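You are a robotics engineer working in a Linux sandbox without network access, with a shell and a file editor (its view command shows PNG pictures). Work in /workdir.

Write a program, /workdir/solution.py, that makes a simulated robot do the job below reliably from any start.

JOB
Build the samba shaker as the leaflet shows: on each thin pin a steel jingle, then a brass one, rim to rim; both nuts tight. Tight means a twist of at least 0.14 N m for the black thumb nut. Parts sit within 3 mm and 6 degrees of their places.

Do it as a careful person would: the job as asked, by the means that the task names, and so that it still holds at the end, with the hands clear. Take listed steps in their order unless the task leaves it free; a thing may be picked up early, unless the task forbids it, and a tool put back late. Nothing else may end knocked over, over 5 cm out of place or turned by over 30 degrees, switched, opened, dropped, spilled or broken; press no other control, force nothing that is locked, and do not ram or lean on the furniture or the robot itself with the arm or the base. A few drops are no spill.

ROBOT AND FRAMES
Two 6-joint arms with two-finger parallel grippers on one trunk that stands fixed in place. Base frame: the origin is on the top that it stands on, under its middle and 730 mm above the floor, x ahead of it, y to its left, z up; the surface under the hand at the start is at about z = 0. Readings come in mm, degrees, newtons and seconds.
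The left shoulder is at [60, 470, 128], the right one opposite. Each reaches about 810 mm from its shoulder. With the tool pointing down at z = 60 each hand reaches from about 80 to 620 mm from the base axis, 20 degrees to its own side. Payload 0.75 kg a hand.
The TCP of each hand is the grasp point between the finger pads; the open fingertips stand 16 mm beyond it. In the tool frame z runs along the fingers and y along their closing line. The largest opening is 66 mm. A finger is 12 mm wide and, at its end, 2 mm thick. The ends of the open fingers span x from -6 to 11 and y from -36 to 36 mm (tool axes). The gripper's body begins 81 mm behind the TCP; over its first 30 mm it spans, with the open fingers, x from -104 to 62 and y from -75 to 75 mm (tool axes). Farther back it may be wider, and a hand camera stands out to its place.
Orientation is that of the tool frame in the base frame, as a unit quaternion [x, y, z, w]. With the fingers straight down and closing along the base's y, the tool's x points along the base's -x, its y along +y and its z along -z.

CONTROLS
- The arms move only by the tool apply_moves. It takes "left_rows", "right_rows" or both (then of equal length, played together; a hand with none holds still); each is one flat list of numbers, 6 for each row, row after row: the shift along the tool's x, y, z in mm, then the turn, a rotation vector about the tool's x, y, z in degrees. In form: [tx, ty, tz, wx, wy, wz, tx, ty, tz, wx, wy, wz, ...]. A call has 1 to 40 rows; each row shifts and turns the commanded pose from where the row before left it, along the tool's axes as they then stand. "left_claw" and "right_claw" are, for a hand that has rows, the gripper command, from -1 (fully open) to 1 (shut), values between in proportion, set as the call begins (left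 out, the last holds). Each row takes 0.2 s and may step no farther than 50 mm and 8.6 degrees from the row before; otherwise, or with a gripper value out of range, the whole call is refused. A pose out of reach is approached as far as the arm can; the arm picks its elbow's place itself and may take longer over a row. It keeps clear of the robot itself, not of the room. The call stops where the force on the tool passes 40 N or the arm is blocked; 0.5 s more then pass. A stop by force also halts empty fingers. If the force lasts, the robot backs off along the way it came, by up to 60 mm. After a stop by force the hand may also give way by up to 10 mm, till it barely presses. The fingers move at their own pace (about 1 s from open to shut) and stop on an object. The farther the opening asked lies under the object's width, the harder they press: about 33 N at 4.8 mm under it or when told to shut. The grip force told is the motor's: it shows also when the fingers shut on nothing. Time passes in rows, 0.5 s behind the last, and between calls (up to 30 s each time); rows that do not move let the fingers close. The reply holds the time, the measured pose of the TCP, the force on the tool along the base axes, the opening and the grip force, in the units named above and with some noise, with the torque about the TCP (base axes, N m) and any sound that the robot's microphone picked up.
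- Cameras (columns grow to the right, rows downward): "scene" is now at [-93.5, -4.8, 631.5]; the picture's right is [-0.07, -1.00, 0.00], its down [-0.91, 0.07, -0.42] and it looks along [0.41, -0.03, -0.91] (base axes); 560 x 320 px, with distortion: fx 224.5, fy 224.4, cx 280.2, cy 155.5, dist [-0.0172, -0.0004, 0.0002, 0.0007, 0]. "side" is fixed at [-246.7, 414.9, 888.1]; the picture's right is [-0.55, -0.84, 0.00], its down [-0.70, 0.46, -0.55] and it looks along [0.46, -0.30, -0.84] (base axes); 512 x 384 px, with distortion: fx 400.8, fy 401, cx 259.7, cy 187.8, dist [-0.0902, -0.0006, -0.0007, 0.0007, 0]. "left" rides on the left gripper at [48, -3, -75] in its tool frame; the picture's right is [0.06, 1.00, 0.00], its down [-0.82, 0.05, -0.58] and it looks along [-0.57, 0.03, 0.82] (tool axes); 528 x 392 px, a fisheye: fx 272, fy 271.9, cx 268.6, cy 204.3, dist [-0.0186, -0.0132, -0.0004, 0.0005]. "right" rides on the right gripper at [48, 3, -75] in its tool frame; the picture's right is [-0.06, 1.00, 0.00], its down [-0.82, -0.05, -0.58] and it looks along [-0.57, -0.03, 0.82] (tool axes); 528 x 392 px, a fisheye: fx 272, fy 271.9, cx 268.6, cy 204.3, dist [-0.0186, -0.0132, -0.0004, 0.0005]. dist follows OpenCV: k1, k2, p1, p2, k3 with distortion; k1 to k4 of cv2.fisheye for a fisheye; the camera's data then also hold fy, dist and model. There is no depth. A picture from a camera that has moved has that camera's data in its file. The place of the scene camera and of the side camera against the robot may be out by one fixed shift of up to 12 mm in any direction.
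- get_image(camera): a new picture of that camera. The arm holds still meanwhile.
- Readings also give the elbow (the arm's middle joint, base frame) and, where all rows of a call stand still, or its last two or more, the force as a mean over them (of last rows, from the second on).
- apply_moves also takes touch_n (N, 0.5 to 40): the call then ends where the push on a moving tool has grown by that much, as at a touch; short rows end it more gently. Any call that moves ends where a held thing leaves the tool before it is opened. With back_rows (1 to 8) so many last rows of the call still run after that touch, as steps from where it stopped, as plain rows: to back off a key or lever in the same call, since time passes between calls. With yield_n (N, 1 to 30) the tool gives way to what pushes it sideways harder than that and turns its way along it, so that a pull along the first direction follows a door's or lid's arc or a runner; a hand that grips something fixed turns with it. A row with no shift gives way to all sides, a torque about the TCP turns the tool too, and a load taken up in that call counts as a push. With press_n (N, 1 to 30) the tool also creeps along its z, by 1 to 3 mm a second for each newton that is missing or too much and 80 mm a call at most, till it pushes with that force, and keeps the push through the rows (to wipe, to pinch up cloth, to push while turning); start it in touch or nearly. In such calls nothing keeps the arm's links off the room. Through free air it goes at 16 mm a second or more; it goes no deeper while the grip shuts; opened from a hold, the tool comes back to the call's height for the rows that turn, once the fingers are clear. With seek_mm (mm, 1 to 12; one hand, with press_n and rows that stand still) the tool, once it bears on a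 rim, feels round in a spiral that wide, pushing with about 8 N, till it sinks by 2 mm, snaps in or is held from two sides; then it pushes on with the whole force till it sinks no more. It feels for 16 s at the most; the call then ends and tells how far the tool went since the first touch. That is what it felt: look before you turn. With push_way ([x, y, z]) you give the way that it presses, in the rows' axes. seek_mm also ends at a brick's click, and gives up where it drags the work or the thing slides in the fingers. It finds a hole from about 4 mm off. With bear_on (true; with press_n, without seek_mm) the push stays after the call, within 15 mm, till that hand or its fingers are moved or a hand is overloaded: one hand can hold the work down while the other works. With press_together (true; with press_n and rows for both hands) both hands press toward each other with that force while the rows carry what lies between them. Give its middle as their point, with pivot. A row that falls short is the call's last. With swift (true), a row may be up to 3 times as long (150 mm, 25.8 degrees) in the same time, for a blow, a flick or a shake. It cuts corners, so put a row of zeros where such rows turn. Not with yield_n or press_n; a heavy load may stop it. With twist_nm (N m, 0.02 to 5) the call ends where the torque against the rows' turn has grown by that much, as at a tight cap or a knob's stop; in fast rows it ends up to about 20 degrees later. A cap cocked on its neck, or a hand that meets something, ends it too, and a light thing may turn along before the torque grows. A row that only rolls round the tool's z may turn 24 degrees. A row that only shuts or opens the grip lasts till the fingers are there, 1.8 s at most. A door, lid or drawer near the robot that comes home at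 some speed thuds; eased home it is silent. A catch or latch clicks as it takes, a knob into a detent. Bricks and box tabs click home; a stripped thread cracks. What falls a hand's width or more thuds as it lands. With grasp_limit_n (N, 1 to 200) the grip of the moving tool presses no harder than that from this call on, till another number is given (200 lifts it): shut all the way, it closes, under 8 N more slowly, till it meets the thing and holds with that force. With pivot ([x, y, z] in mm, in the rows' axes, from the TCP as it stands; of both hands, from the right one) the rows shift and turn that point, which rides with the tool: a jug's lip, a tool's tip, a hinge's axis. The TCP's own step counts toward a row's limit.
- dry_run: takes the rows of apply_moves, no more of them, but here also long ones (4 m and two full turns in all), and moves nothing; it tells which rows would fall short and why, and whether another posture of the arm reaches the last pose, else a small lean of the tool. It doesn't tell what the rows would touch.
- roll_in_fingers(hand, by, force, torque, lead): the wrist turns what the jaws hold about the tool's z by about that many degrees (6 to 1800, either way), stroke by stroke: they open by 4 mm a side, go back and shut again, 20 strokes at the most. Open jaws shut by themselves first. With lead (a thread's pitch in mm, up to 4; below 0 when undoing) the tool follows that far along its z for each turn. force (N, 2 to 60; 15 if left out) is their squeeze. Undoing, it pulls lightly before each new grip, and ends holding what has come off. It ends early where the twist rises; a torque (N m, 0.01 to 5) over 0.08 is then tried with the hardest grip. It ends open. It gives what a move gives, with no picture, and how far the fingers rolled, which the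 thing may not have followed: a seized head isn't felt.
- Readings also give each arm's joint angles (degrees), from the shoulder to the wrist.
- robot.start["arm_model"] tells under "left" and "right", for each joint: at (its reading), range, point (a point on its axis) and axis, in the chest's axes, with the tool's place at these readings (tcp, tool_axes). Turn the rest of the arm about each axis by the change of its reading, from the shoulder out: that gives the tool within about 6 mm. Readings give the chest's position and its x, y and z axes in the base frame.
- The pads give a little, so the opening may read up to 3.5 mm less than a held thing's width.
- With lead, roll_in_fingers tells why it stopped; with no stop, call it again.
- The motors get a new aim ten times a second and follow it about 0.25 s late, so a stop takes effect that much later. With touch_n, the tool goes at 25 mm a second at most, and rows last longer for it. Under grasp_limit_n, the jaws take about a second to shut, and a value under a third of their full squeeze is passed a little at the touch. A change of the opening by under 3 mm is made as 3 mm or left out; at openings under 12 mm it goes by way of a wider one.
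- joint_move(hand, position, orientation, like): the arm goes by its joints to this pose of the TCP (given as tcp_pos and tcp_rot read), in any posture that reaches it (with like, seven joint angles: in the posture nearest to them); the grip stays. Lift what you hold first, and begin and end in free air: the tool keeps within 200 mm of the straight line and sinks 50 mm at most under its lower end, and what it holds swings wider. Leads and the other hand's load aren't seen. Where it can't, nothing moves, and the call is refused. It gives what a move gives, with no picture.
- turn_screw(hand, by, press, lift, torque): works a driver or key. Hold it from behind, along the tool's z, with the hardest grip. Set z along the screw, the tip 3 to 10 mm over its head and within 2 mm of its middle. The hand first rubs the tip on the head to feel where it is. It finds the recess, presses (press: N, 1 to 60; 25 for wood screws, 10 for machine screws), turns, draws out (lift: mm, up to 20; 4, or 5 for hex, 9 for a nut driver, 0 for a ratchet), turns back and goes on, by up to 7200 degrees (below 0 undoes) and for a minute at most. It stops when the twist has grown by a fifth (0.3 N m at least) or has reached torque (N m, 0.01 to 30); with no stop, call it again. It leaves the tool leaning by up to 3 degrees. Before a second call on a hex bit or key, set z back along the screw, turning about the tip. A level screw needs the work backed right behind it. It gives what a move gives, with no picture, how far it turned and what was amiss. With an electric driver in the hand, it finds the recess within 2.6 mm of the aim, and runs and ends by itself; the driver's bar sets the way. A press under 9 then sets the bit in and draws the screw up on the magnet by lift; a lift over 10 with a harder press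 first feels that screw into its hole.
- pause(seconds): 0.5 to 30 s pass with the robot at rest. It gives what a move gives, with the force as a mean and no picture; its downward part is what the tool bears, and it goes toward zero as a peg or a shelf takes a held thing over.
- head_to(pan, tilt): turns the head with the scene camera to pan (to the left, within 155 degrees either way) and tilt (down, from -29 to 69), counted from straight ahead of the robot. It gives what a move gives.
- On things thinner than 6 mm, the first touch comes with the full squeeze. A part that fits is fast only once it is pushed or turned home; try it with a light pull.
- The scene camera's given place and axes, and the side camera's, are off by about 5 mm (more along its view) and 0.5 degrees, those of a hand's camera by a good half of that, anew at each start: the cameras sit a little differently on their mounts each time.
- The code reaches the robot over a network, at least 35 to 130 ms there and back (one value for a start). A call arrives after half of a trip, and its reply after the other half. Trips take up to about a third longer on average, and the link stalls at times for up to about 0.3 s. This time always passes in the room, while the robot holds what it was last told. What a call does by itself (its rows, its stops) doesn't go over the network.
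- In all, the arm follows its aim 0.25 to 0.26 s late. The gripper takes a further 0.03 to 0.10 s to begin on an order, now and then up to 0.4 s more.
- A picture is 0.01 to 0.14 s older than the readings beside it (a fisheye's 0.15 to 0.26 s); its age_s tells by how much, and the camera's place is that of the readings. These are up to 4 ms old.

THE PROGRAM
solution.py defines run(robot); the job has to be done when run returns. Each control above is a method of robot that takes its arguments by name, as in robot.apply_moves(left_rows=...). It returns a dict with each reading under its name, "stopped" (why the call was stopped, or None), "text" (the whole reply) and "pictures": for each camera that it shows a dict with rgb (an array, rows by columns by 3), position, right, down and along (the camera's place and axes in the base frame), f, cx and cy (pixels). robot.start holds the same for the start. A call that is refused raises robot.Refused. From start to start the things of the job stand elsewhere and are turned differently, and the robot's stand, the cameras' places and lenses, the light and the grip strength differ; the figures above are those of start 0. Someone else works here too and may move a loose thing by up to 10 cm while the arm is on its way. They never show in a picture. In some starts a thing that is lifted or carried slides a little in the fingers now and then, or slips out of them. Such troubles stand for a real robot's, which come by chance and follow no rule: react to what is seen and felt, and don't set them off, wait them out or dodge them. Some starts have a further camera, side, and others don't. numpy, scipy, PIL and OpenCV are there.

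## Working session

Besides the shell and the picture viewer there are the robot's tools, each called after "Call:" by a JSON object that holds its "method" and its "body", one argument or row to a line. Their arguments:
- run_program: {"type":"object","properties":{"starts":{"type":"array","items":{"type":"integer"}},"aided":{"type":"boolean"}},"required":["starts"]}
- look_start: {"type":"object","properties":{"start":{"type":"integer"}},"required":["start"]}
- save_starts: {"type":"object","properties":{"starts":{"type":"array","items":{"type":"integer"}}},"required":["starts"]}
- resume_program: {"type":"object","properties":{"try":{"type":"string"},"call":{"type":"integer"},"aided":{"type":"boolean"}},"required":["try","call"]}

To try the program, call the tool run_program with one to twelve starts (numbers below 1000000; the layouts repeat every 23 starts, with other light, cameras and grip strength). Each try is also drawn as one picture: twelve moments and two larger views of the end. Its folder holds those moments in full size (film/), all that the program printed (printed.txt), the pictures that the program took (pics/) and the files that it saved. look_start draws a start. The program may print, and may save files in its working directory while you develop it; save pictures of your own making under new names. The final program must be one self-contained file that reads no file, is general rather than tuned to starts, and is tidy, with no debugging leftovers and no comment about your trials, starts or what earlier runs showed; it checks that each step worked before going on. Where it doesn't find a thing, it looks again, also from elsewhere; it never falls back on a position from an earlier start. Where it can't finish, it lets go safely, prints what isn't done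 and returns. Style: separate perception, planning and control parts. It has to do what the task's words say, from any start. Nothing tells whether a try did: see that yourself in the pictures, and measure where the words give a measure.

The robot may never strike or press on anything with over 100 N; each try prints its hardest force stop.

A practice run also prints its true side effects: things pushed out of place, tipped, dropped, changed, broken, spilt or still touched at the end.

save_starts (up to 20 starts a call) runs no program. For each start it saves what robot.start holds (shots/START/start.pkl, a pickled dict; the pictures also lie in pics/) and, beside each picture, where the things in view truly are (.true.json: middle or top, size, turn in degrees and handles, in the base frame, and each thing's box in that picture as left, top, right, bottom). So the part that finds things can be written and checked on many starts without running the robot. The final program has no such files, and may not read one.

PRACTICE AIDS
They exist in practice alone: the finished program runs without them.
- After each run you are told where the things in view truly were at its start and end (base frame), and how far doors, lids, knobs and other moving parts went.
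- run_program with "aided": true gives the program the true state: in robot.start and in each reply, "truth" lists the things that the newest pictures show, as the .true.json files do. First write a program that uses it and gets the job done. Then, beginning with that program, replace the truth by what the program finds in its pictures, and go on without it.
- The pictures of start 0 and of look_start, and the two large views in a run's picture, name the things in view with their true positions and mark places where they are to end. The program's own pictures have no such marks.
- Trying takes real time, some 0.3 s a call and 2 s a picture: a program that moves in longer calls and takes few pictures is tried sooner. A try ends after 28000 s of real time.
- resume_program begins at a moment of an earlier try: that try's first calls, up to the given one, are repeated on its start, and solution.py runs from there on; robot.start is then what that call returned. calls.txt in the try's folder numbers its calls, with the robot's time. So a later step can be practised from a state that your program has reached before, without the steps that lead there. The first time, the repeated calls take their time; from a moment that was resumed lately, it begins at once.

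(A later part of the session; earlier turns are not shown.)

```bash
cd /workdir && cat src/g_job.py && cat dev/hooks.py dev/x1.py
```

```text
# ======================================================================================
# THE JOB
# ======================================================================================


class Unfinished(Exception):
    """A step of the job that can't be done."""


class Seat:
    """A part's place on the frame."""

    def __init__(self, kind, along, level):
        self.kind, self.along, self.level = kind, along, level
        self.pin_top = STUD_TOP if along in STUDS or kind is RAIL else PIN_TOP
        self.part = None

    def __str__(self):
        return f"{self.kind.name} at {self.along:+.0f} mm along the frame"


class Job:
    def __init__(self, robot):
        self.robot, self.world = robot, World()
        self.arms = [Arm(robot, side, self.world.estimate) for side in ("left", "right")]
        self.seats = ([Seat(STEEL, x, BAR_TOP) for x in THIN_PINS] + [Seat(BRASS, x, BAR_TOP + 7) for x in THIN_PINS]
                      + [Seat(SPACER, x, BAR_TOP) for x in (0.0,) + STUDS] + [Seat(RAIL, 0.0, 42.0)]
                      + [Seat(NUT, x, 52.0) for x in STUDS])
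        self.active = list(self.arms)

    def room(self, without=None):
        return Room([t for t in self.world.things if t is not without])

    def seat_pose(self, seat):
        return self.world.frame.pose @ flat_pose(seat.along, 0, z=seat.level)

    def park(self, arm):
        if arm in self.active:
            heading = np.sign(arm.chain.shoulder[1]) * 0.6
            point = place(flat_pose(*arm.chain.shoulder[:2], heading), (225, 0, 260))
            arm.travel(self.room(), tool_pose(point, heading))
            self.active.remove(arm)

    def use(self, arm):
        """Clears the table for one arm."""
        for other in self.arms:
            if other is not arm:
                self.park(other)
        self.active = [arm]

    def overview(self):
        for arm in self.arms:
            self.park(arm)
        view = self.world.fixed_view("scene", self.robot.get_image(camera="scene")["pictures"]["scene"])
        self.world.survey(view)
        return view

    def calibrate(self):
        self.robot.head_to(pan=0, tilt=62)
        for arm in self.arms:
            arm.line(shifted(arm.tool, np.array([-40, 0, max(0, 270 - arm.tool[2, 3])])), opening=66)
        scene, views = self.overview(), []
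        for arm in self.arms:
            self.use(arm)
            near = min((place(self.world.frame.pose, (x, 0, 0)) for x in (-150, 150)),
                       key=lambda p: np.linalg.norm(p - arm.chain.shoulder))
            heading = outward(arm.chain, near)
            span = np.linalg.norm((near - arm.chain.shoulder)[:2])
            for more, height, roll, tilt in ((-20, 200, 0.0, 0.0), (20, 150, 1.3, 0.0), (60, 130, -1.3, 0.0), (90, 120, 0.0, 0.2)):
                point = place(flat_pose(*arm.chain.shoulder[:2], heading), (np.clip(span + more, 220, 520), 0, height))
                arm.travel(self.room(), tool_pose(point, heading + roll, tilt))
                view = arm.look()
                self.world.refresh(view)
                views.append((arm, view))
        self.world.estimate.doubt_all()
        self.world.refresh(scene)
        for index, (arm, view) in enumerate(views):
            arm.chain.arrive(view.joints)
            if index % 4 == 0:
                arm.eye.measure_fingers(view, arm.opening)
            self.world.refresh(view)

    def look(self, arm):
        view = arm.look()
        if arm.load is not None:
            shape = arm.load.kind.shape
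            for sigmas in ((1, 0.5, 0.5, 0.01, 0.015, 0.01), (4, 1, 4, 0.04, 0.15, 0.04)):
                fit = self.last_hold = arm.eye.measure_load(view, shape, arm.hold, sigmas, arm.opening)
                if fit.support > 0.6:
                    arm.hold = fit.pose
                    break
            view.riders.append((shape, lambda: arm.chain.true_tool(view.joints) @ arm.hold))
        view.found = self.world.refresh(view)
        return view

    def plan(self, seat):
        target = self.seat_pose(seat)
        tilts = TILTS[:1] if seat.kind is NUT else TILTS
        spare = [t for t in self.world.things if t.kind is seat.kind and t.parent is not self.world.frame]
        plans = [(plan_transfer(self.arms, self.room(t), t.kind, t.pose, target, tilts), t) for t in spare]
        if min(p.cost for p, _ in plans) == np.inf:
            plans = [(plan_relay(self.arms, self.room(t), t.kind, t.pose, target, tilts), t) for t in spare]
        return min(plans, key=lambda entry: entry[0].cost)

    def pick(self, transfer, part):
        arm, grip = transfer.arm, GRIPS[part.kind]

        def grasp():
            heading = transfer.take_heading
            if part.kind.period:
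                heading += wrapped(yaw_of(part.pose) - heading, np.pi)
            return grasp_pose(part.kind, part.pose, heading, transfer.tilt)

        self.use(arm)
        arm.travel(self.room(), carry_pose(grasp()), opening=grip.opening)
        if not self.world.measure(self.look(arm), part):
            return False
        arm.line(shifted(grasp(), UP * (part.kind.height + 14)))
        if not self.world.measure(self.look(arm), part):
            return False
        arm.line(shifted(grasp(), UP * 6), 10)
        arm.settle(shifted(grasp(), UP * 6), grip.tool_point, 1.0, 2.0)
        arm.line(shifted(grasp(), UP * 1), 5)
        arm.settle(grasp(), grip.tool_point, 0.8, 1.1)
        arm.hold = inverse(arm.tool) @ part.pose
        arm.hold[1, 3] = 0
        arm.set_opening(0)
        if abs(arm.opening - grip.width + 1.5) > 3.5:
            arm.set_opening(grip.opening)
            return False
        arm.load, part.held, part.known = part, True, False
        arm.rise()
        self.look(arm)
        return True

    def held_pose(self, transfer, where):
        """The tool's pose that brings the held part upright to a place."""
        arm = transfer.arm
        tool = tool_pose(np.zeros(3), transfer.give_heading, transfer.tilt)
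        part = tool @ arm.hold
        axis = np.cross(part[:3, 2], UP)
        rotation = turn(unit(axis) * np.arcsin(np.linalg.norm(axis))) @ tool[:3, :3]
        if arm.load.kind.period:
            rotation = turn(UP * wrapped(yaw_of(where) - yaw_of(rotation @ arm.hold[:3, :3]), np.pi)) @ rotation
        return pose(where[:3, 3] - rotation @ arm.hold[:3, 3], rotation)

    def release(self, arm):
        part = arm.load
        arm.set_opening(GRIPS[part.kind].width + 8)
        arm.load, part.held = None, False
        return part

    def put_down(self, transfer):
        arm = transfer.arm
        arm.travel(self.room(), carry_pose(self.held_pose(transfer, transfer.target), arm.load.kind, arm.hold))
        self.look(arm)
        goal = self.held_pose(transfer, transfer.target)
        lowest = min(0, place(goal, [(-1, 0, FINGERTIP), (9, 0, FINGERTIP)])[:, 2].min())
        arm.line(shifted(goal, UP * (10 - lowest)), 15)
        arm.line(shifted(goal, UP * (2 - lowest)), 4)
        arm.settle(shifted(goal, UP * (1 - lowest)), arm.hold[:3, 3], 3, 1)
        where = arm.tool @ arm.hold
        self.release(arm).put(*where[:2, 3], yaw_of(where), sigma=3)
        arm.rise()

    def above(self, transfer, seat, height, aside=0.0):
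        where = self.world.frame.pose @ flat_pose(seat.along, aside, z=height)
        return self.held_pose(transfer, where)

    def sight_frame(self, transfer, seat):
        arm, frame = transfer.arm, self.world.frame
        for _ in range(3):
            if seat.kind is RAIL:
                aside = 50 * np.sign(place(inverse(frame.pose), arm.chain.shoulder)[1])
                lookout = self.above(transfer, seat, CLEAR_HEIGHT, aside)
            else:
                lookout = plan_lookout(arm.chain, self.room(), self.above(transfer, seat, CLEAR_HEIGHT), frame.pose)
            arm.travel(self.room(), lookout)
            view = self.look(arm)
            if view.found.get(frame) or sum(bool(f) for t, f in view.found.items() if t.parent is frame) >= 2:
                return
            self.overview()
            self.use(arm)
        raise Mishap("the frame is not seen")

    def hover(self, transfer, seat):
        arm = transfer.arm
        touch = seat.pin_top - seat.kind.mouth
        arm.travel(self.room(), self.above(transfer, seat, CLEAR_HEIGHT))
        arm.line(self.above(transfer, seat, touch + 10), 12)
        self.look(arm)
        arm.settle(self.above(transfer, seat, touch + 6), place(arm.hold, UP * seat.kind.mouth),
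                   yaw_tolerance=0.003 if seat.kind is RAIL else 0.05)

    def slip_on(self, transfer, seat):
        """Lowers the held part over its pin and tells whether it got down to its seat."""
        arm, frame = transfer.arm, self.world.frame
        touch = seat.pin_top - seat.kind.mouth
        depth = 4 + np.linalg.norm(arm.tool[:3, 3] - arm.chain.shoulder) / 160
        arm.creep(self.above(transfer, seat, touch - depth), place(arm.hold, UP * seat.kind.mouth), free=False)
        if arm.load_pose[2, 3] < touch - depth / 2:
            arm.line(self.above(transfer, seat, seat.level + 2), 6, free=False)
        for _ in range(2):
            before = arm.load_pose[2, 3]
            if before < seat.level + 7.5:
                break
            arm.seek(3)
            self.world.estimate.loosen(frame, (4, 4, 0.02))
            if arm.load_pose[2, 3] > before - 3:
                break
        self.world.estimate.loosen(frame, (1, 1, 0.006))
        return arm.load_pose[2, 3] < seat.level + 7.5

    def mount(self, transfer, seat):
        arm = transfer.arm
        for attempt in range(4):
            self.sight_frame(transfer, seat)
            self.hover(transfer, seat)
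            if self.slip_on(transfer, seat):
                break
        else:
            raise Unfinished(seat)
        seat.part = self.release(arm)
        seat.part.put(seat.along, 0, level=seat.level, parent=self.world.frame, sigma=0.6)
        if seat.kind is RAIL:
            self.world.estimate.reset(seat.part, 0, (0.5, 0.5, 0.003))
        arm.rise()
        self.world.inspect(self.look(arm), seat.part)

    def fill(self, seat):
        for _ in range(5):
            transfer, part = self.plan(seat)
            if transfer.cost == np.inf:
                break
            if not self.pick(transfer, part):
                self.overview()
            elif transfer.target[2, 3] < 1:
                self.put_down(transfer)
            else:
                self.mount(transfer, seat)
                return
        raise Unfinished(seat)

    def assemble(self):
        for seat in self.seats[:12]:
            if seat.part is None:
                self.fill(seat)
        self.overview()

    def build(self):
        self.calibrate()
        self.assemble()


def run(robot):
    Job(robot).build()


# ---- development hooks
import pickle, time, sys, traceback, os
np.set_printoptions(precision=1, suppress=True, linewidth=220)
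class Rec:
    def __init__(s, robot): s.r=robot; s.start=robot.start; s.Refused=robot.Refused; s.n=0; s.t=0; s.log=[]
    def __getattr__(s, name):
        if name.startswith('__') or name=='r': raise AttributeError(name)
        def f(**kw):
            s.n+=1
            r=getattr(s.r,name)(**kw); s.t=r.get('t',s.t)
            if r.get('stopped'): say('   STOPPED',name,r['stopped'][:200])
            if 'sound' in r['text'].lower() or 'heard' in r['text'].lower(): say('   SOUND',[l for l in r['text'].split('\n') if 'sound' in l.lower() or 'heard' in l.lower()])
            if name in('roll_in_fingers',) or 'seek_mm' in kw or 'twist_nm' in kw: say('   TEXT',[l for l in r['text'].split('\n') if not l.startswith(('left_','right_','chest','head pan','t:'))])
            s.log.append((s.n,name,kw,{k:v for k,v in r.items() if k not in('pictures',)})); return r
        return f
REC=None
LOG=open('log.txt','w')
def say(*a):
    print('[%d]'%(REC.n if REC else 0),*a,file=LOG,flush=True)
    if str(a[0]).startswith(('END','   STOP','   SOUND','!')): print('[%d]'%(REC.n if REC else 0),*a)
def wrap(cls,name,after=None,before=None):
    f0=getattr(cls,name)
    def f(self,*a,**k):
        c=before(self,*a,**k) if before else None
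        r=f0(self,*a,**k)
        if after: after(self,r,c,*a,**k)
        return r
    setattr(cls,name,f)
def overlay(view,world,scale=2,extra=()):
    p=view.aim(); im=cv2.resize(np.ascontiguousarray(p.rgb[...,::-1]).astype(np.uint8),None,fx=scale,fy=scale,interpolation=cv2.INTER_CUBIC)
    items=[(s,t.pose) for t in world.things if t.kind is not LEAFLET for s in t.kind.shapes+t.kind.extras]+[(s,w()) for s,w in view.riders[2:]]+list(extra)
    for s,w in items:
        pts,_=s.edges(w,p.camera,0.02,True)
        for x,y in (p.pixels(pts)+.5)*scale-.5:
            if abs(x)<4000 and abs(y)<4000: cv2.circle(im,(int(x*16),int(y*16)),10,(255,0,255),-1,cv2.LINE_AA,4)
    return im
VIEWS=[]; NOTE=[]
def m_before(self,view,thing,*a): self.last_fit=None; return thing.pose.copy()
def m_after(self,r,p0,view,thing,*a):
    f=self.last_fit
    if r is not None and f is not None and view.joints is not None: NOTE.append('%s%s %.2f %s'%(thing.kind.name[:3],'' if r else '!!!',f.support,(f.pose[:3,3]-p0[:3,3]) if thing.kind is not BOARD else ''))
    if not thing.kind.period and thing.parent is not self.frame and view.joints is not None: say('   measure',NOTE[-1] if r is not None and NOTE else 'unseen'); NOTE.clear()
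wrap(World,'measure',m_after,m_before)
def l_after(self,view,c,arm):
    h=''
    if arm.load is not None: f=self.last_hold; h='hold %.2f %s tilt %s'%(f.support,f.pose[:3,3],np.degrees(np.arcsin(f.pose[:2,2])))
    say('   look',arm.side,'z %.0f'%arm.tool[2,3],h,' | '.join(NOTE)); NOTE.clear()
    cv2.imwrite('v%04d.jpg'%REC.n,overlay(view,self.world,1.5),[1,88])
    VIEWS.append(dict(n=REC.n,side=arm.side,camera=view.camera(),mount=arm.eye.mount(),opening=arm.opening,load=arm.load and arm.load.kind.name,hold=arm.hold,things=[(t.kind.name,t.pose) for t in self.world.things]))
wrap(Job,'look',l_after,lambda *a:NOTE.clear())
def s_after(self,r,n0,goal,point=(0,0,0),*a,**k): say('   settle',r,REC.n-n0,place(self.tool,point)-place(goal,point),'rot',np.degrees(turn_vector(self.tool[:3,:3]@goal[:3,:3].T)))
wrap(Arm,'settle',s_after,lambda *a,**k:REC.n)
def li_after(self,r,c,goal,*a,**k):
    if k.get('free') is False: say('   push',self.tool[:3,3]-goal[:3,3],'F',self.force)
wrap(Arm,'line',li_after)
wrap(Arm,'creep',lambda self,r,c,goal,point,*a,**k:say('   creep',place(self.tool,point)-place(goal,point),'rot',np.degrees(turn_vector(self.tool[:3,:3]@goal[:3,:3].T)),'F',self.force))
wrap(Arm,'set_opening',lambda self,r,c,o,**k:say('   opening',o,'->',self.opening))
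wrap(Job,'plan',lambda self,r,c,seat,*a:say('PLAN t=%.0f'%REC.t,seat,'cost %.1f'%r[0].cost,r[0].arm and r[0].arm.side,'tilt %.0f'%np.degrees(r[0].tilt),'from',r[1].pose[:3,3],'head %.0f %.0f'%tuple(np.degrees([r[0].take_heading,r[0].give_heading])),'to',r[0].target is not None and r[0].target[:3,3]))
wrap(World,'inspect',lambda self,r,c,view,part:say('   inspect %.2f'%self.last_fit.support,None if r is None else r*[1,1,1,57.3,57.3,57.3]))
import types
_m=types.ModuleType('sol'); sys.modules['sol']=_m
for _k,_v in list(globals().items()):
    if isinstance(_v,type) and _v.__module__==Job.__module__ or isinstance(_v,type) and _v.__module__=='sol': setattr(_m,_k,_v)
for _v in list(vars(_m).values()):
    if isinstance(_v,type): _v.__module__='sol'
KINDS={k:v for k,v in globals().items() if isinstance(v,Kind)}
class Pk(pickle.Pickler):
    def persistent_id(s,o):
        if isinstance(o,Kind): return [k for k,v in KINDS.items() if v is o][0]
        if isinstance(o,Rec): return 'robot'
        if isinstance(o,(Fit,View)): return 'none'
class Un(pickle.Unpickler):
    def persistent_load(s,k): return REC if k=='robot' else None if k=='none' else KINDS[k]
def checkpoint(job):
    for a in job.arms: a.reply=None
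    with open('ck%d.pkl'%REC.n,'wb') as f: Pk(f).dump((job,REC.n))
wrap(Job,'fill',None,lambda self,seat:checkpoint(self))
def run(robot):
    global REC
    REC=Rec(robot); t0=time.time()
    try:
        if robot.start['t']>0.5:
            job,REC.n=Un(open(open('/workdir/dev/resume.txt').read().strip(),'rb')).load()
            experiment(job) if 'experiment' in globals() else job.assemble()
        else:
            job=Job(REC); job.build()
        checkpoint(job)
    except Exception: traceback.print_exc(file=sys.stdout,limit=-3)
    say('END robot t %.0f real %.0f cpu %.0f'%(REC.t,time.time()-t0,time.process_time()))
    pickle.dump(dict(views=VIEWS,log=REC.log,start=robot.start),open('log.pkl','wb'))
def experiment(job):
    W=job.world; W.estimate.loosen(W.frame,(2,2,.01))
    if job.seats[11].part is None: job.fill(job.seats[11])
    checkpoint(job)
    seat=job.seats[12]; tr,part=job.plan(seat); arm=tr.arm
    say('picked',job.pick(tr,part))
    def rel(): s=step_between(job.seat_pose(seat),arm.load_pose); return np.round(s[:3],1).tolist(), 'tilt %.1f'%angle_between(arm.load_pose[:3,2],UP),'F',arm.force,'M',arm.reply[arm.side+'_moment'],'roll %.0f'%np.degrees(arm.joints[5]),'open',arm.opening,'t',REC.t
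    job.sight_frame(tr,seat); job.hover(tr,seat); say(*rel()); checkpoint(job)
    arm.creep(job.above(tr,seat,58),arm.hold[:3,3],2,free=False); say(*rel()); job.look(arm)
    arm.send([np.r_[0,0,0,0,0,np.radians(20)]]*7,press_n=3,twist_nm=0.15); say('turned',*rel()); job.look(arm)
    for k in range(3):
        arm.note(job.robot.roll_in_fingers(hand=arm.side,by=720,lead=1.0,force=15,torque=0.05)); say('rolled',*rel()); job.look(arm)
```

```bash
cd /workdir && cat src/a_geom.py src/b_picture.py
```

```text
import itertools

import cv2
import numpy as np
from scipy.spatial.transform import Rotation

# ======================================================================================
# GEOMETRY: poses are 4 x 4 matrices, lengths are in mm
# ======================================================================================

UP = np.array([0.0, 0.0, 1.0])


def pose(position=(0, 0, 0), rotation=np.eye(3)):
    result = np.eye(4)
    result[:3, :3], result[:3, 3] = rotation, position
    return result


def turn(vector):
    """Rotation matrix of a rotation vector in radians."""
    return cv2.Rodrigues(np.asarray(vector, float))[0]


def turn_vector(rotation):
    return Rotation.from_matrix(rotation).as_rotvec()


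def flat_pose(x, y, yaw=0.0, z=0.0):
    return pose((x, y, z), turn(UP * yaw))


def yaw_of(frame):
    return float(np.arctan2(frame[1, 0], frame[0, 0]))


def inverse(frame):
    return pose(-frame[:3, :3].T @ frame[:3, 3], frame[:3, :3].T)


def place(frame, points):
    """Points given in a frame, expressed in that frame's parent."""
    return np.asarray(points, float) @ frame[:3, :3].T + frame[:3, 3]


def shifted(frame, shift):
    return pose(frame[:3, 3] + shift, frame[:3, :3])


def stepped(frame, step):
    """The frame after a shift and a turn (six numbers) in its own axes."""
    return frame @ pose(step[:3], turn(step[3:]))


def step_between(a, b):
    relative = inverse(a) @ b
    return np.r_[relative[:3, 3], turn_vector(relative[:3, :3])]


def unit(vectors):
    vectors = np.asarray(vectors, float)
    return vectors / (np.linalg.norm(vectors, axis=-1, keepdims=True) + 1e-12)


def wrapped(angle, period=2 * np.pi):
    return (angle + period / 2) % period - period / 2


def angle_between(a, b):
    return float(np.degrees(np.arccos(np.clip(unit(a) @ unit(b), -1, 1))))


def nearest_rotation(matrix):
    u, _, vt = np.linalg.svd(matrix)
    return u @ vt


# ======================================================================================
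# PERCEPTION: pictures, outlines and model fitting
# ======================================================================================

LIGHT_GAMMA = 2.2


def ramp(values, low, high):
    return np.clip((values - low) / (high - low), 0, 1)


def sample(image, pixels):
    """Bilinear samples at an (n, m, 2) array of pixel positions."""
    pixels = np.nan_to_num(pixels).astype(np.float32)
    return cv2.remap(image, pixels[..., 0], pixels[..., 1], cv2.INTER_LINEAR,
                     borderMode=cv2.BORDER_REPLICATE)


class Picture:
    """One camera picture: its lens, and how much each pixel looks like each material."""

    def __init__(self, data):
        self.rgb = np.asarray(data["rgb"], np.float32)
        self.size = np.array(self.rgb.shape[1::-1])
        self.focal = np.array([data["f"], data.get("fy", data["f"])])
        self.centre = np.array([data["cx"], data["cy"]])
        self.dist = np.asarray(data.get("dist", np.zeros(5)), float)
        self.fisheye = data.get("model") == "fisheye"
        axes = np.array([data["right"], data["down"], data["along"]]).T
        self.told = pose(data["position"], nearest_rotation(axes))
        self.camera = self.told
        self.lit = np.ones(self.rgb.shape[:2], np.float32)
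        if self.fisheye:
            border = (self.rgb.max(2) < 12).astype(np.uint8)
            rows, columns = np.indices(border.shape)
            border[np.hypot(columns - self.centre[0], rows - self.centre[1]) < 0.97 * self.focal[0]] = 0
            self.lit -= cv2.dilate(border, np.ones((13, 13), np.uint8))
        self.free = self.lit.copy()
        self._classify(self._table_colour())

    def _table_colour(self):
        grid = np.stack(np.meshgrid(*(np.arange(0, n, 4) for n in self.size)), -1).reshape(-1, 2)
        spots, colours = self.on_level(grid, 0), self.rgb[grid[:, 1], grid[:, 0]]
        pale = (colours.min(1) > 0.55 * colours.max(1)) & (colours[:, 1] > 60)
        near = pale & (abs(spots[:, 0] - 150) < 330) & (abs(spots[:, 1]) < 560)
        colours = colours[near if near.sum() > 200 else pale if pale.any() else slice(None)]
        colours = colours[colours[:, 1] >= np.percentile(colours[:, 1], 35)]
        blueness = colours[:, 2] / (colours[:, 1] + 1)
        return np.median(colours[blueness <= np.percentile(blueness, 30) + 0.04], 0)

    def _classify(self, table):
        self.linear = ((self.rgb / table) ** LIGHT_GAMMA).astype(np.float32)
        relative = (cv2.GaussianBlur(self.rgb, (0, 0), 0.7) + 4) / (table + 4)
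        red = np.log(relative[..., 0] / relative[..., 1])
        blue = np.log(relative[..., 2] / relative[..., 1])
        light = relative.max(2)
        seen = ramp(light, 0.14, 0.26)
        dark = ramp(light, 0.55, 0.3)
        self.materials = {
            "green": ramp(red, -0.15, -0.4) * ramp(light, 0.1, 0.2),
            "red": ramp(red + blue, 0.15, 0.45) * ramp(red, 0.15, 0.35) * seen,
            "yellow": ramp(blue, -0.38, -0.7) * ramp(red, -0.15, 0) * ramp(red, 0.7, 0.55) * seen,
            "wood": ramp(red, 0.08, 0.2) * ramp(red + blue, 0.35, 0.2) * ramp(red + blue, -0.3, -0.12) * seen,
            "grey": ramp(blue, 0.0, 0.09) * ramp(abs(red), 0.2, 0.12) * ramp(light, 0.3, 0.42),
            "black": dark * ramp(abs(red), 0.35, 0.22) * ramp(blue, -0.3, -0.12),
            "table": ramp(abs(red), 0.14, 0.08) * ramp(blue, 0.1, 0.05) * ramp(blue, -0.3, -0.2)
            * (1 - dark),
        }
        self.materials = {name: image.astype(np.float32) for name, image in self.materials.items()}

    def project(self, points):
        """Pixels of points that are given in the camera's frame."""
        k = self.dist
        if self.fisheye:
            radius = np.hypot(points[..., 0], points[..., 1]) + 1e-9
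            angle = np.arctan2(radius, points[..., 2])
            a = np.minimum(angle, 1.4) ** 2
            bent = angle * (1 + a * (k[0] + a * (k[1] + a * (k[2] + a * k[3]))))
            return points[..., :2] * (bent / radius)[..., None] * self.focal + self.centre
        x, y = (points[..., i] / np.maximum(points[..., 2], 1e-3) for i in (0, 1))
        a = np.minimum(x * x + y * y, 3.0)
        gain = 1 + a * (k[0] + a * (k[1] + a * k[4]))
        bent = np.stack([x * gain + 2 * k[2] * x * y + k[3] * (a + 2 * x * x),
                         y * gain + k[2] * (a + 2 * y * y) + 2 * k[3] * x * y], -1)
        return bent * self.focal + self.centre

    def pixels(self, points):
        """Pixels of points that are given in the base frame."""
        return self.project(place(inverse(self.camera), points))

    def rays(self, pixels):
        """Directions of sight in the base frame for an (n, 2) array of pixels."""
        flat = ((np.asarray(pixels, float) - self.centre) / self.focal).reshape(-1, 2)
        if self.fisheye:
            k, bent = self.dist, np.linalg.norm(flat, axis=1) + 1e-9
            angle = bent
            for _ in range(6):
                a = np.minimum(angle, 1.4) ** 2
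                angle = bent / (1 + a * (k[0] + a * (k[1] + a * (k[2] + a * k[3]))))
            rays = np.c_[flat * (np.sin(angle) / bent)[:, None], np.cos(angle)]
        else:
            flat = cv2.undistortPoints(flat[:, None], np.eye(3), self.dist)[:, 0]
            rays = unit(np.c_[flat, np.ones(len(flat))])
        return rays @ self.camera[:3, :3].T

    def on_level(self, pixels, height):
        """Where the pixels' rays meet a level plane."""
        rays, eye = self.rays(pixels), self.camera[:3, 3]
        return eye + rays * ((height - eye[2]) / np.minimum(rays[:, 2], -1e-3))[:, None]

    def shows(self, pixels):
        """Which pixels lie in the picture and are not hidden."""
        inside = ((pixels > 4) & (pixels < self.size - 5)).all(-1)
        whole = np.clip(np.nan_to_num(pixels).round().astype(int), 0, self.size - 1)
        return inside & (self.free[whole[..., 1], whole[..., 0]] > 0)

    def region(self, shape, where, margin=0):
        """Mask of the pixels that a shape covers, grown or shrunk by a margin in pixels."""
        mask = np.zeros(self.rgb.shape[:2], np.uint8)
        points, _ = shape.silhouette(where, self.camera, 0.02)
        cv2.fillPoly(mask, [np.clip(self.pixels(points), -3000, 3000).round().astype(np.int32)], 1)
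        kernel = cv2.getStructuringElement(cv2.MORPH_ELLIPSE, (2 * abs(margin) + 1,) * 2)
        return (cv2.dilate if margin >= 0 else cv2.erode)(mask, kernel) > 0

    def coverage(self, shapes, where):
        """The share of the visible pixels of some shapes that look like their materials."""
        looks = np.concatenate([self.materials[s.material][self.region(s, where) & (self.free > 0)] for s in shapes])
        return float(looks.mean()) if len(looks) else 0.0

    def backdrop(self, shape, where):
        """The share of the pixels round a shape that look like the bare table."""
        ring = self.region(shape, where, 6) & ~self.region(shape, where, 3) & (self.free > 0)
        return float(self.materials["table"][ring].mean()) if ring.any() else 0.0

    def hide(self, shape, where, margin=3):
        self.free[self.region(shape, where, margin)] = 0


class Shape:
    """A convex body of one material, with round holes (x, y, z, radius) in its top."""

    def __init__(self, vertices, material, holes=()):
        self.vertices = np.asarray(vertices, float)
        self.material, self.holes = material, holes

    def silhouette(self, where, camera, spacing):
        """Points along the outline, about `spacing` radians apart, and their outward normals."""
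        eye, vertices = camera[:3, 3], place(where, self.vertices)
        sights = unit(vertices - eye)
        view = -UP if sights[:, 2].max() < -0.05 else unit(sights.mean(0))
        side = unit(np.cross(view, camera[:3, 0]))
        flat = sights @ np.c_[side, np.cross(view, side)] / np.maximum(sights @ view, 0.02)[:, None]
        ring = cv2.convexHull(flat.astype(np.float32), returnPoints=False)[:, 0]
        start, end = ring, np.roll(ring, -1)
        normals = unit(np.cross(sights[start], sights[end]))
        normals *= np.sign(np.einsum("ij,ij->i", normals, vertices[start] - vertices.mean(0)))[:, None]
        arcs = np.arccos(np.clip(np.einsum("ij,ij->i", sights[start], sights[end]), -1, 1)) + 1e-9
        ends = np.cumsum(arcs)
        count = int(np.clip(ends[-1] / spacing, 24, 400))
        along = (np.arange(count) + 0.5) / count * ends[-1]
        edge = np.searchsorted(ends, along)
        share = 1 - (ends[edge] - along) / arcs[edge]
        ranges = np.linalg.norm(vertices - eye, axis=1)
        near, far = share * ranges[start][edge], (1 - share) * ranges[end][edge]
        weight = (near / (near + far))[:, None]
        return vertices[start][edge] * (1 - weight) + vertices[end][edge] * weight, normals[edge]

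    def blocks(self, where, eye, points):
        """Which points the shape's bounding box hides from an eye."""
        eye, local = place(inverse(where), eye), place(inverse(where), points)
        bounds = np.array([self.vertices.min(0) + 0.5, self.vertices.max(0) - 0.5])
        shares = (bounds[:, None] - eye) / (local - eye + 1e-9)
        return shares.min(0).max(1) < np.minimum(shares.max(0).min(1), 1)

    def edges(self, where, camera, spacing, with_holes):
        """Points on the outline and the holes' rims, with normals that point away from the material."""
        points, normals = self.silhouette(where, camera, spacing)
        for hole in self.holes if with_holes else ():
            sight = place(where, hole[:3]) - camera[:3, 3]
            if hole[3] * abs(sight @ where[:3, 2]) / (sight @ sight) > 1.1 * spacing:
                rim, outward = circle_edge(where, camera, hole[:3], hole[3], 12)
                points, normals = np.vstack([points, rim]), np.vstack([normals, -outward])
        return points, normals


def circle_edge(where, camera, centre, radius, count):
    """Points on a circle about a body's z axis, with their outward normals as a camera sees them."""
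    angles = np.arange(count) * 2 * np.pi / count
    outward = np.c_[np.cos(angles), np.sin(angles), np.zeros(count)] @ where[:3, :3].T
    points = place(where, centre) + radius * outward
    normals = unit(np.cross(np.cross(where[:3, 2], outward), points - camera[:3, 3]))
    return points, normals * np.sign(np.einsum("ij,ij->i", normals, outward))[:, None]


def box(half_length, half_width, height, bevel=0.0):
    corners = []
    for x, y, z in itertools.product((-1, 1), (-1, 1), (0, 1)):
        for cut in (1 - np.eye(3)) * bevel:
            corners.append((x * (half_length - cut[0]), y * (half_width - cut[1]), abs(z * height - cut[2])))
    return np.array(corners)


def lathe(*profile):
    angles = np.arange(48) * np.pi / 24
    return np.array([(r * np.cos(a), r * np.sin(a), z) for r, z in profile for a in angles])


def edge_terms(picture, points, normals, where):
    """Pixels and pixel normals of edge points, and how a step of the body moves the edges."""
    pixels = picture.pixels(points)
    slopes = np.stack([picture.pixels(points + 0.01 * axis) - pixels for axis in np.eye(3)], -1) / 0.01
    tangents = np.einsum("nij,nj->ni", slopes, np.cross(normals, points - picture.camera[:3, 3]))
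    across = unit(np.c_[-tangents[:, 1], tangents[:, 0]])
    gradient = np.einsum("ni,nij->nj", across, slopes)
    sign = np.sign(np.einsum("nj,nj->n", gradient, normals))[:, None]
    gradient = (gradient * sign) @ where[:3, :3]
    return pixels, across * sign, np.c_[gradient, np.cross(place(inverse(where), points), gradient)]


def find_edges(picture, material, pixels, across, reach):
    """How far outward of each pixel the material ends, and whether it clearly does."""
    steps = np.arange(-reach - 3, reach + 3.01, 0.5)
    amount = sample(picture.materials[material], pixels[:, None] + steps[:, None] * across[:, None])
    total = np.cumsum(np.c_[np.zeros(len(pixels)), amount], 1)
    k = np.arange(6, len(steps) - 6)
    drop = (total[:, k] - total[:, k - 5] - total[:, k + 6] + total[:, k + 1]) / 5
    best = np.argmax(drop - 0.25 * (steps[k] / reach) ** 2, 1)
    found = drop[np.arange(len(best)), best] > 0.4
    offsets, contrast = sharpen_edges(picture, pixels, across, steps[k][best])
    return offsets, found & (contrast > 0.1)


def sharpen_edges(picture, pixels, across, offsets):
    """Moves each offset to where the colour is halfway between the edge's two sides."""
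    window = np.arange(-2.5, 2.51, 0.5)
    for _ in range(3):
        colours = sample(picture.linear, pixels[:, None] + (offsets[:, None] + window)[..., None] * across[:, None])
        outside = colours[:, -2:].mean(1)
        change = colours[:, :2].mean(1) - outside
        share = np.einsum("nsc,nc->ns", colours - outside[:, None], change) / ((change ** 2).sum(1) + 1e-6)[:, None]
        offsets = offsets + np.clip(np.clip(share[:, 1:-1], -0.1, 1.1).sum(1) * 0.5 - 2.25, -1, 1)
    level = colours.mean(1).sum(1) / 3 + 0.05
    return offsets, np.linalg.norm(change, axis=1) / np.sqrt(level)


class Fit:
    """The pose at which bodies fixed to each other best match their edges in a picture.

    All edges may be seen a little too far out or in; that is the seventh unknown."""

    SWELL = 0.3

    def __init__(self, picture, shapes, guess, spread, reach):
        self.pose, prior = guess, np.linalg.inv(spread)
        for reach in [reach] + [r for r in (60, 40, 28, 19, 13, 9, 6, 4) if r < reach] + [3, 3]:
            slopes, offsets = self._measure(picture, shapes, reach)
            slopes = np.c_[slopes, np.ones(len(offsets))]
            pull, misses = prior @ step_between(self.pose, guess), offsets
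            trust = min(1, 16 / max(len(offsets), 1)) / (0.25 + reach / 12) ** 2
            for softness in (1, 0.5, 0.3, 0.25):
                weights = trust / (1 + (misses / (softness * reach)) ** 2) ** 2
                normal = slopes.T @ (slopes * weights[:, None]) + np.diag([0] * 6 + [self.SWELL ** -2])
                gradient, coupling = slopes.T @ (weights * offsets), normal[:6, 6] / normal[6, 6]
                self.information = normal[:6, :6] - np.outer(coupling, normal[6, :6])
                self.gradient = gradient[:6] - coupling * gradient[6]
                step = np.linalg.solve(self.information + prior, self.gradient + pull)
                misses = offsets - slopes @ np.r_[step, gradient[6] / normal[6, 6] - coupling @ step]
            self.pose = stepped(self.pose, step)
            self.gradient = self.gradient - self.information @ step
        matched = abs(misses) < 1.2
        self.support = matched.sum() / max(self.shown, 1)
        self.ends_matched = (matched & self._lengthwise(slopes)).sum()

    @staticmethod
    def _lengthwise(slopes):
        return abs(slopes[:, 0]) > 1.5 * abs(slopes[:, 1])

    def _measure(self, picture, shapes, reach):
        slopes, offsets = [np.zeros((0, 6))], [np.zeros(0)]
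        self.shown = self.ends_shown = 0
        for shape in shapes:
            points, normals = shape.edges(self.pose, picture.camera, 3 / picture.focal[0], reach < 5)
            pixels, across, terms = edge_terms(picture, points, normals, self.pose)
            shown = picture.shows(pixels + 2 * across) & picture.shows(pixels - 2 * across)
            for other in (s for s in shapes if s is not shape):
                shown &= ~other.blocks(self.pose, picture.camera[:3, 3], points)
            if shown.any():
                pixels, across, terms = pixels[shown], across[shown], terms[shown]
                found_at, found = find_edges(picture, shape.material, pixels, across, reach)
                found &= picture.shows(pixels + (found_at[:, None] + 2) * across)
                slopes.append(terms[found])
                offsets.append(found_at[found])
                self.shown += len(pixels)
                self.ends_shown += self._lengthwise(terms).sum()
        return np.vstack(slopes), np.concatenate(offsets)
```

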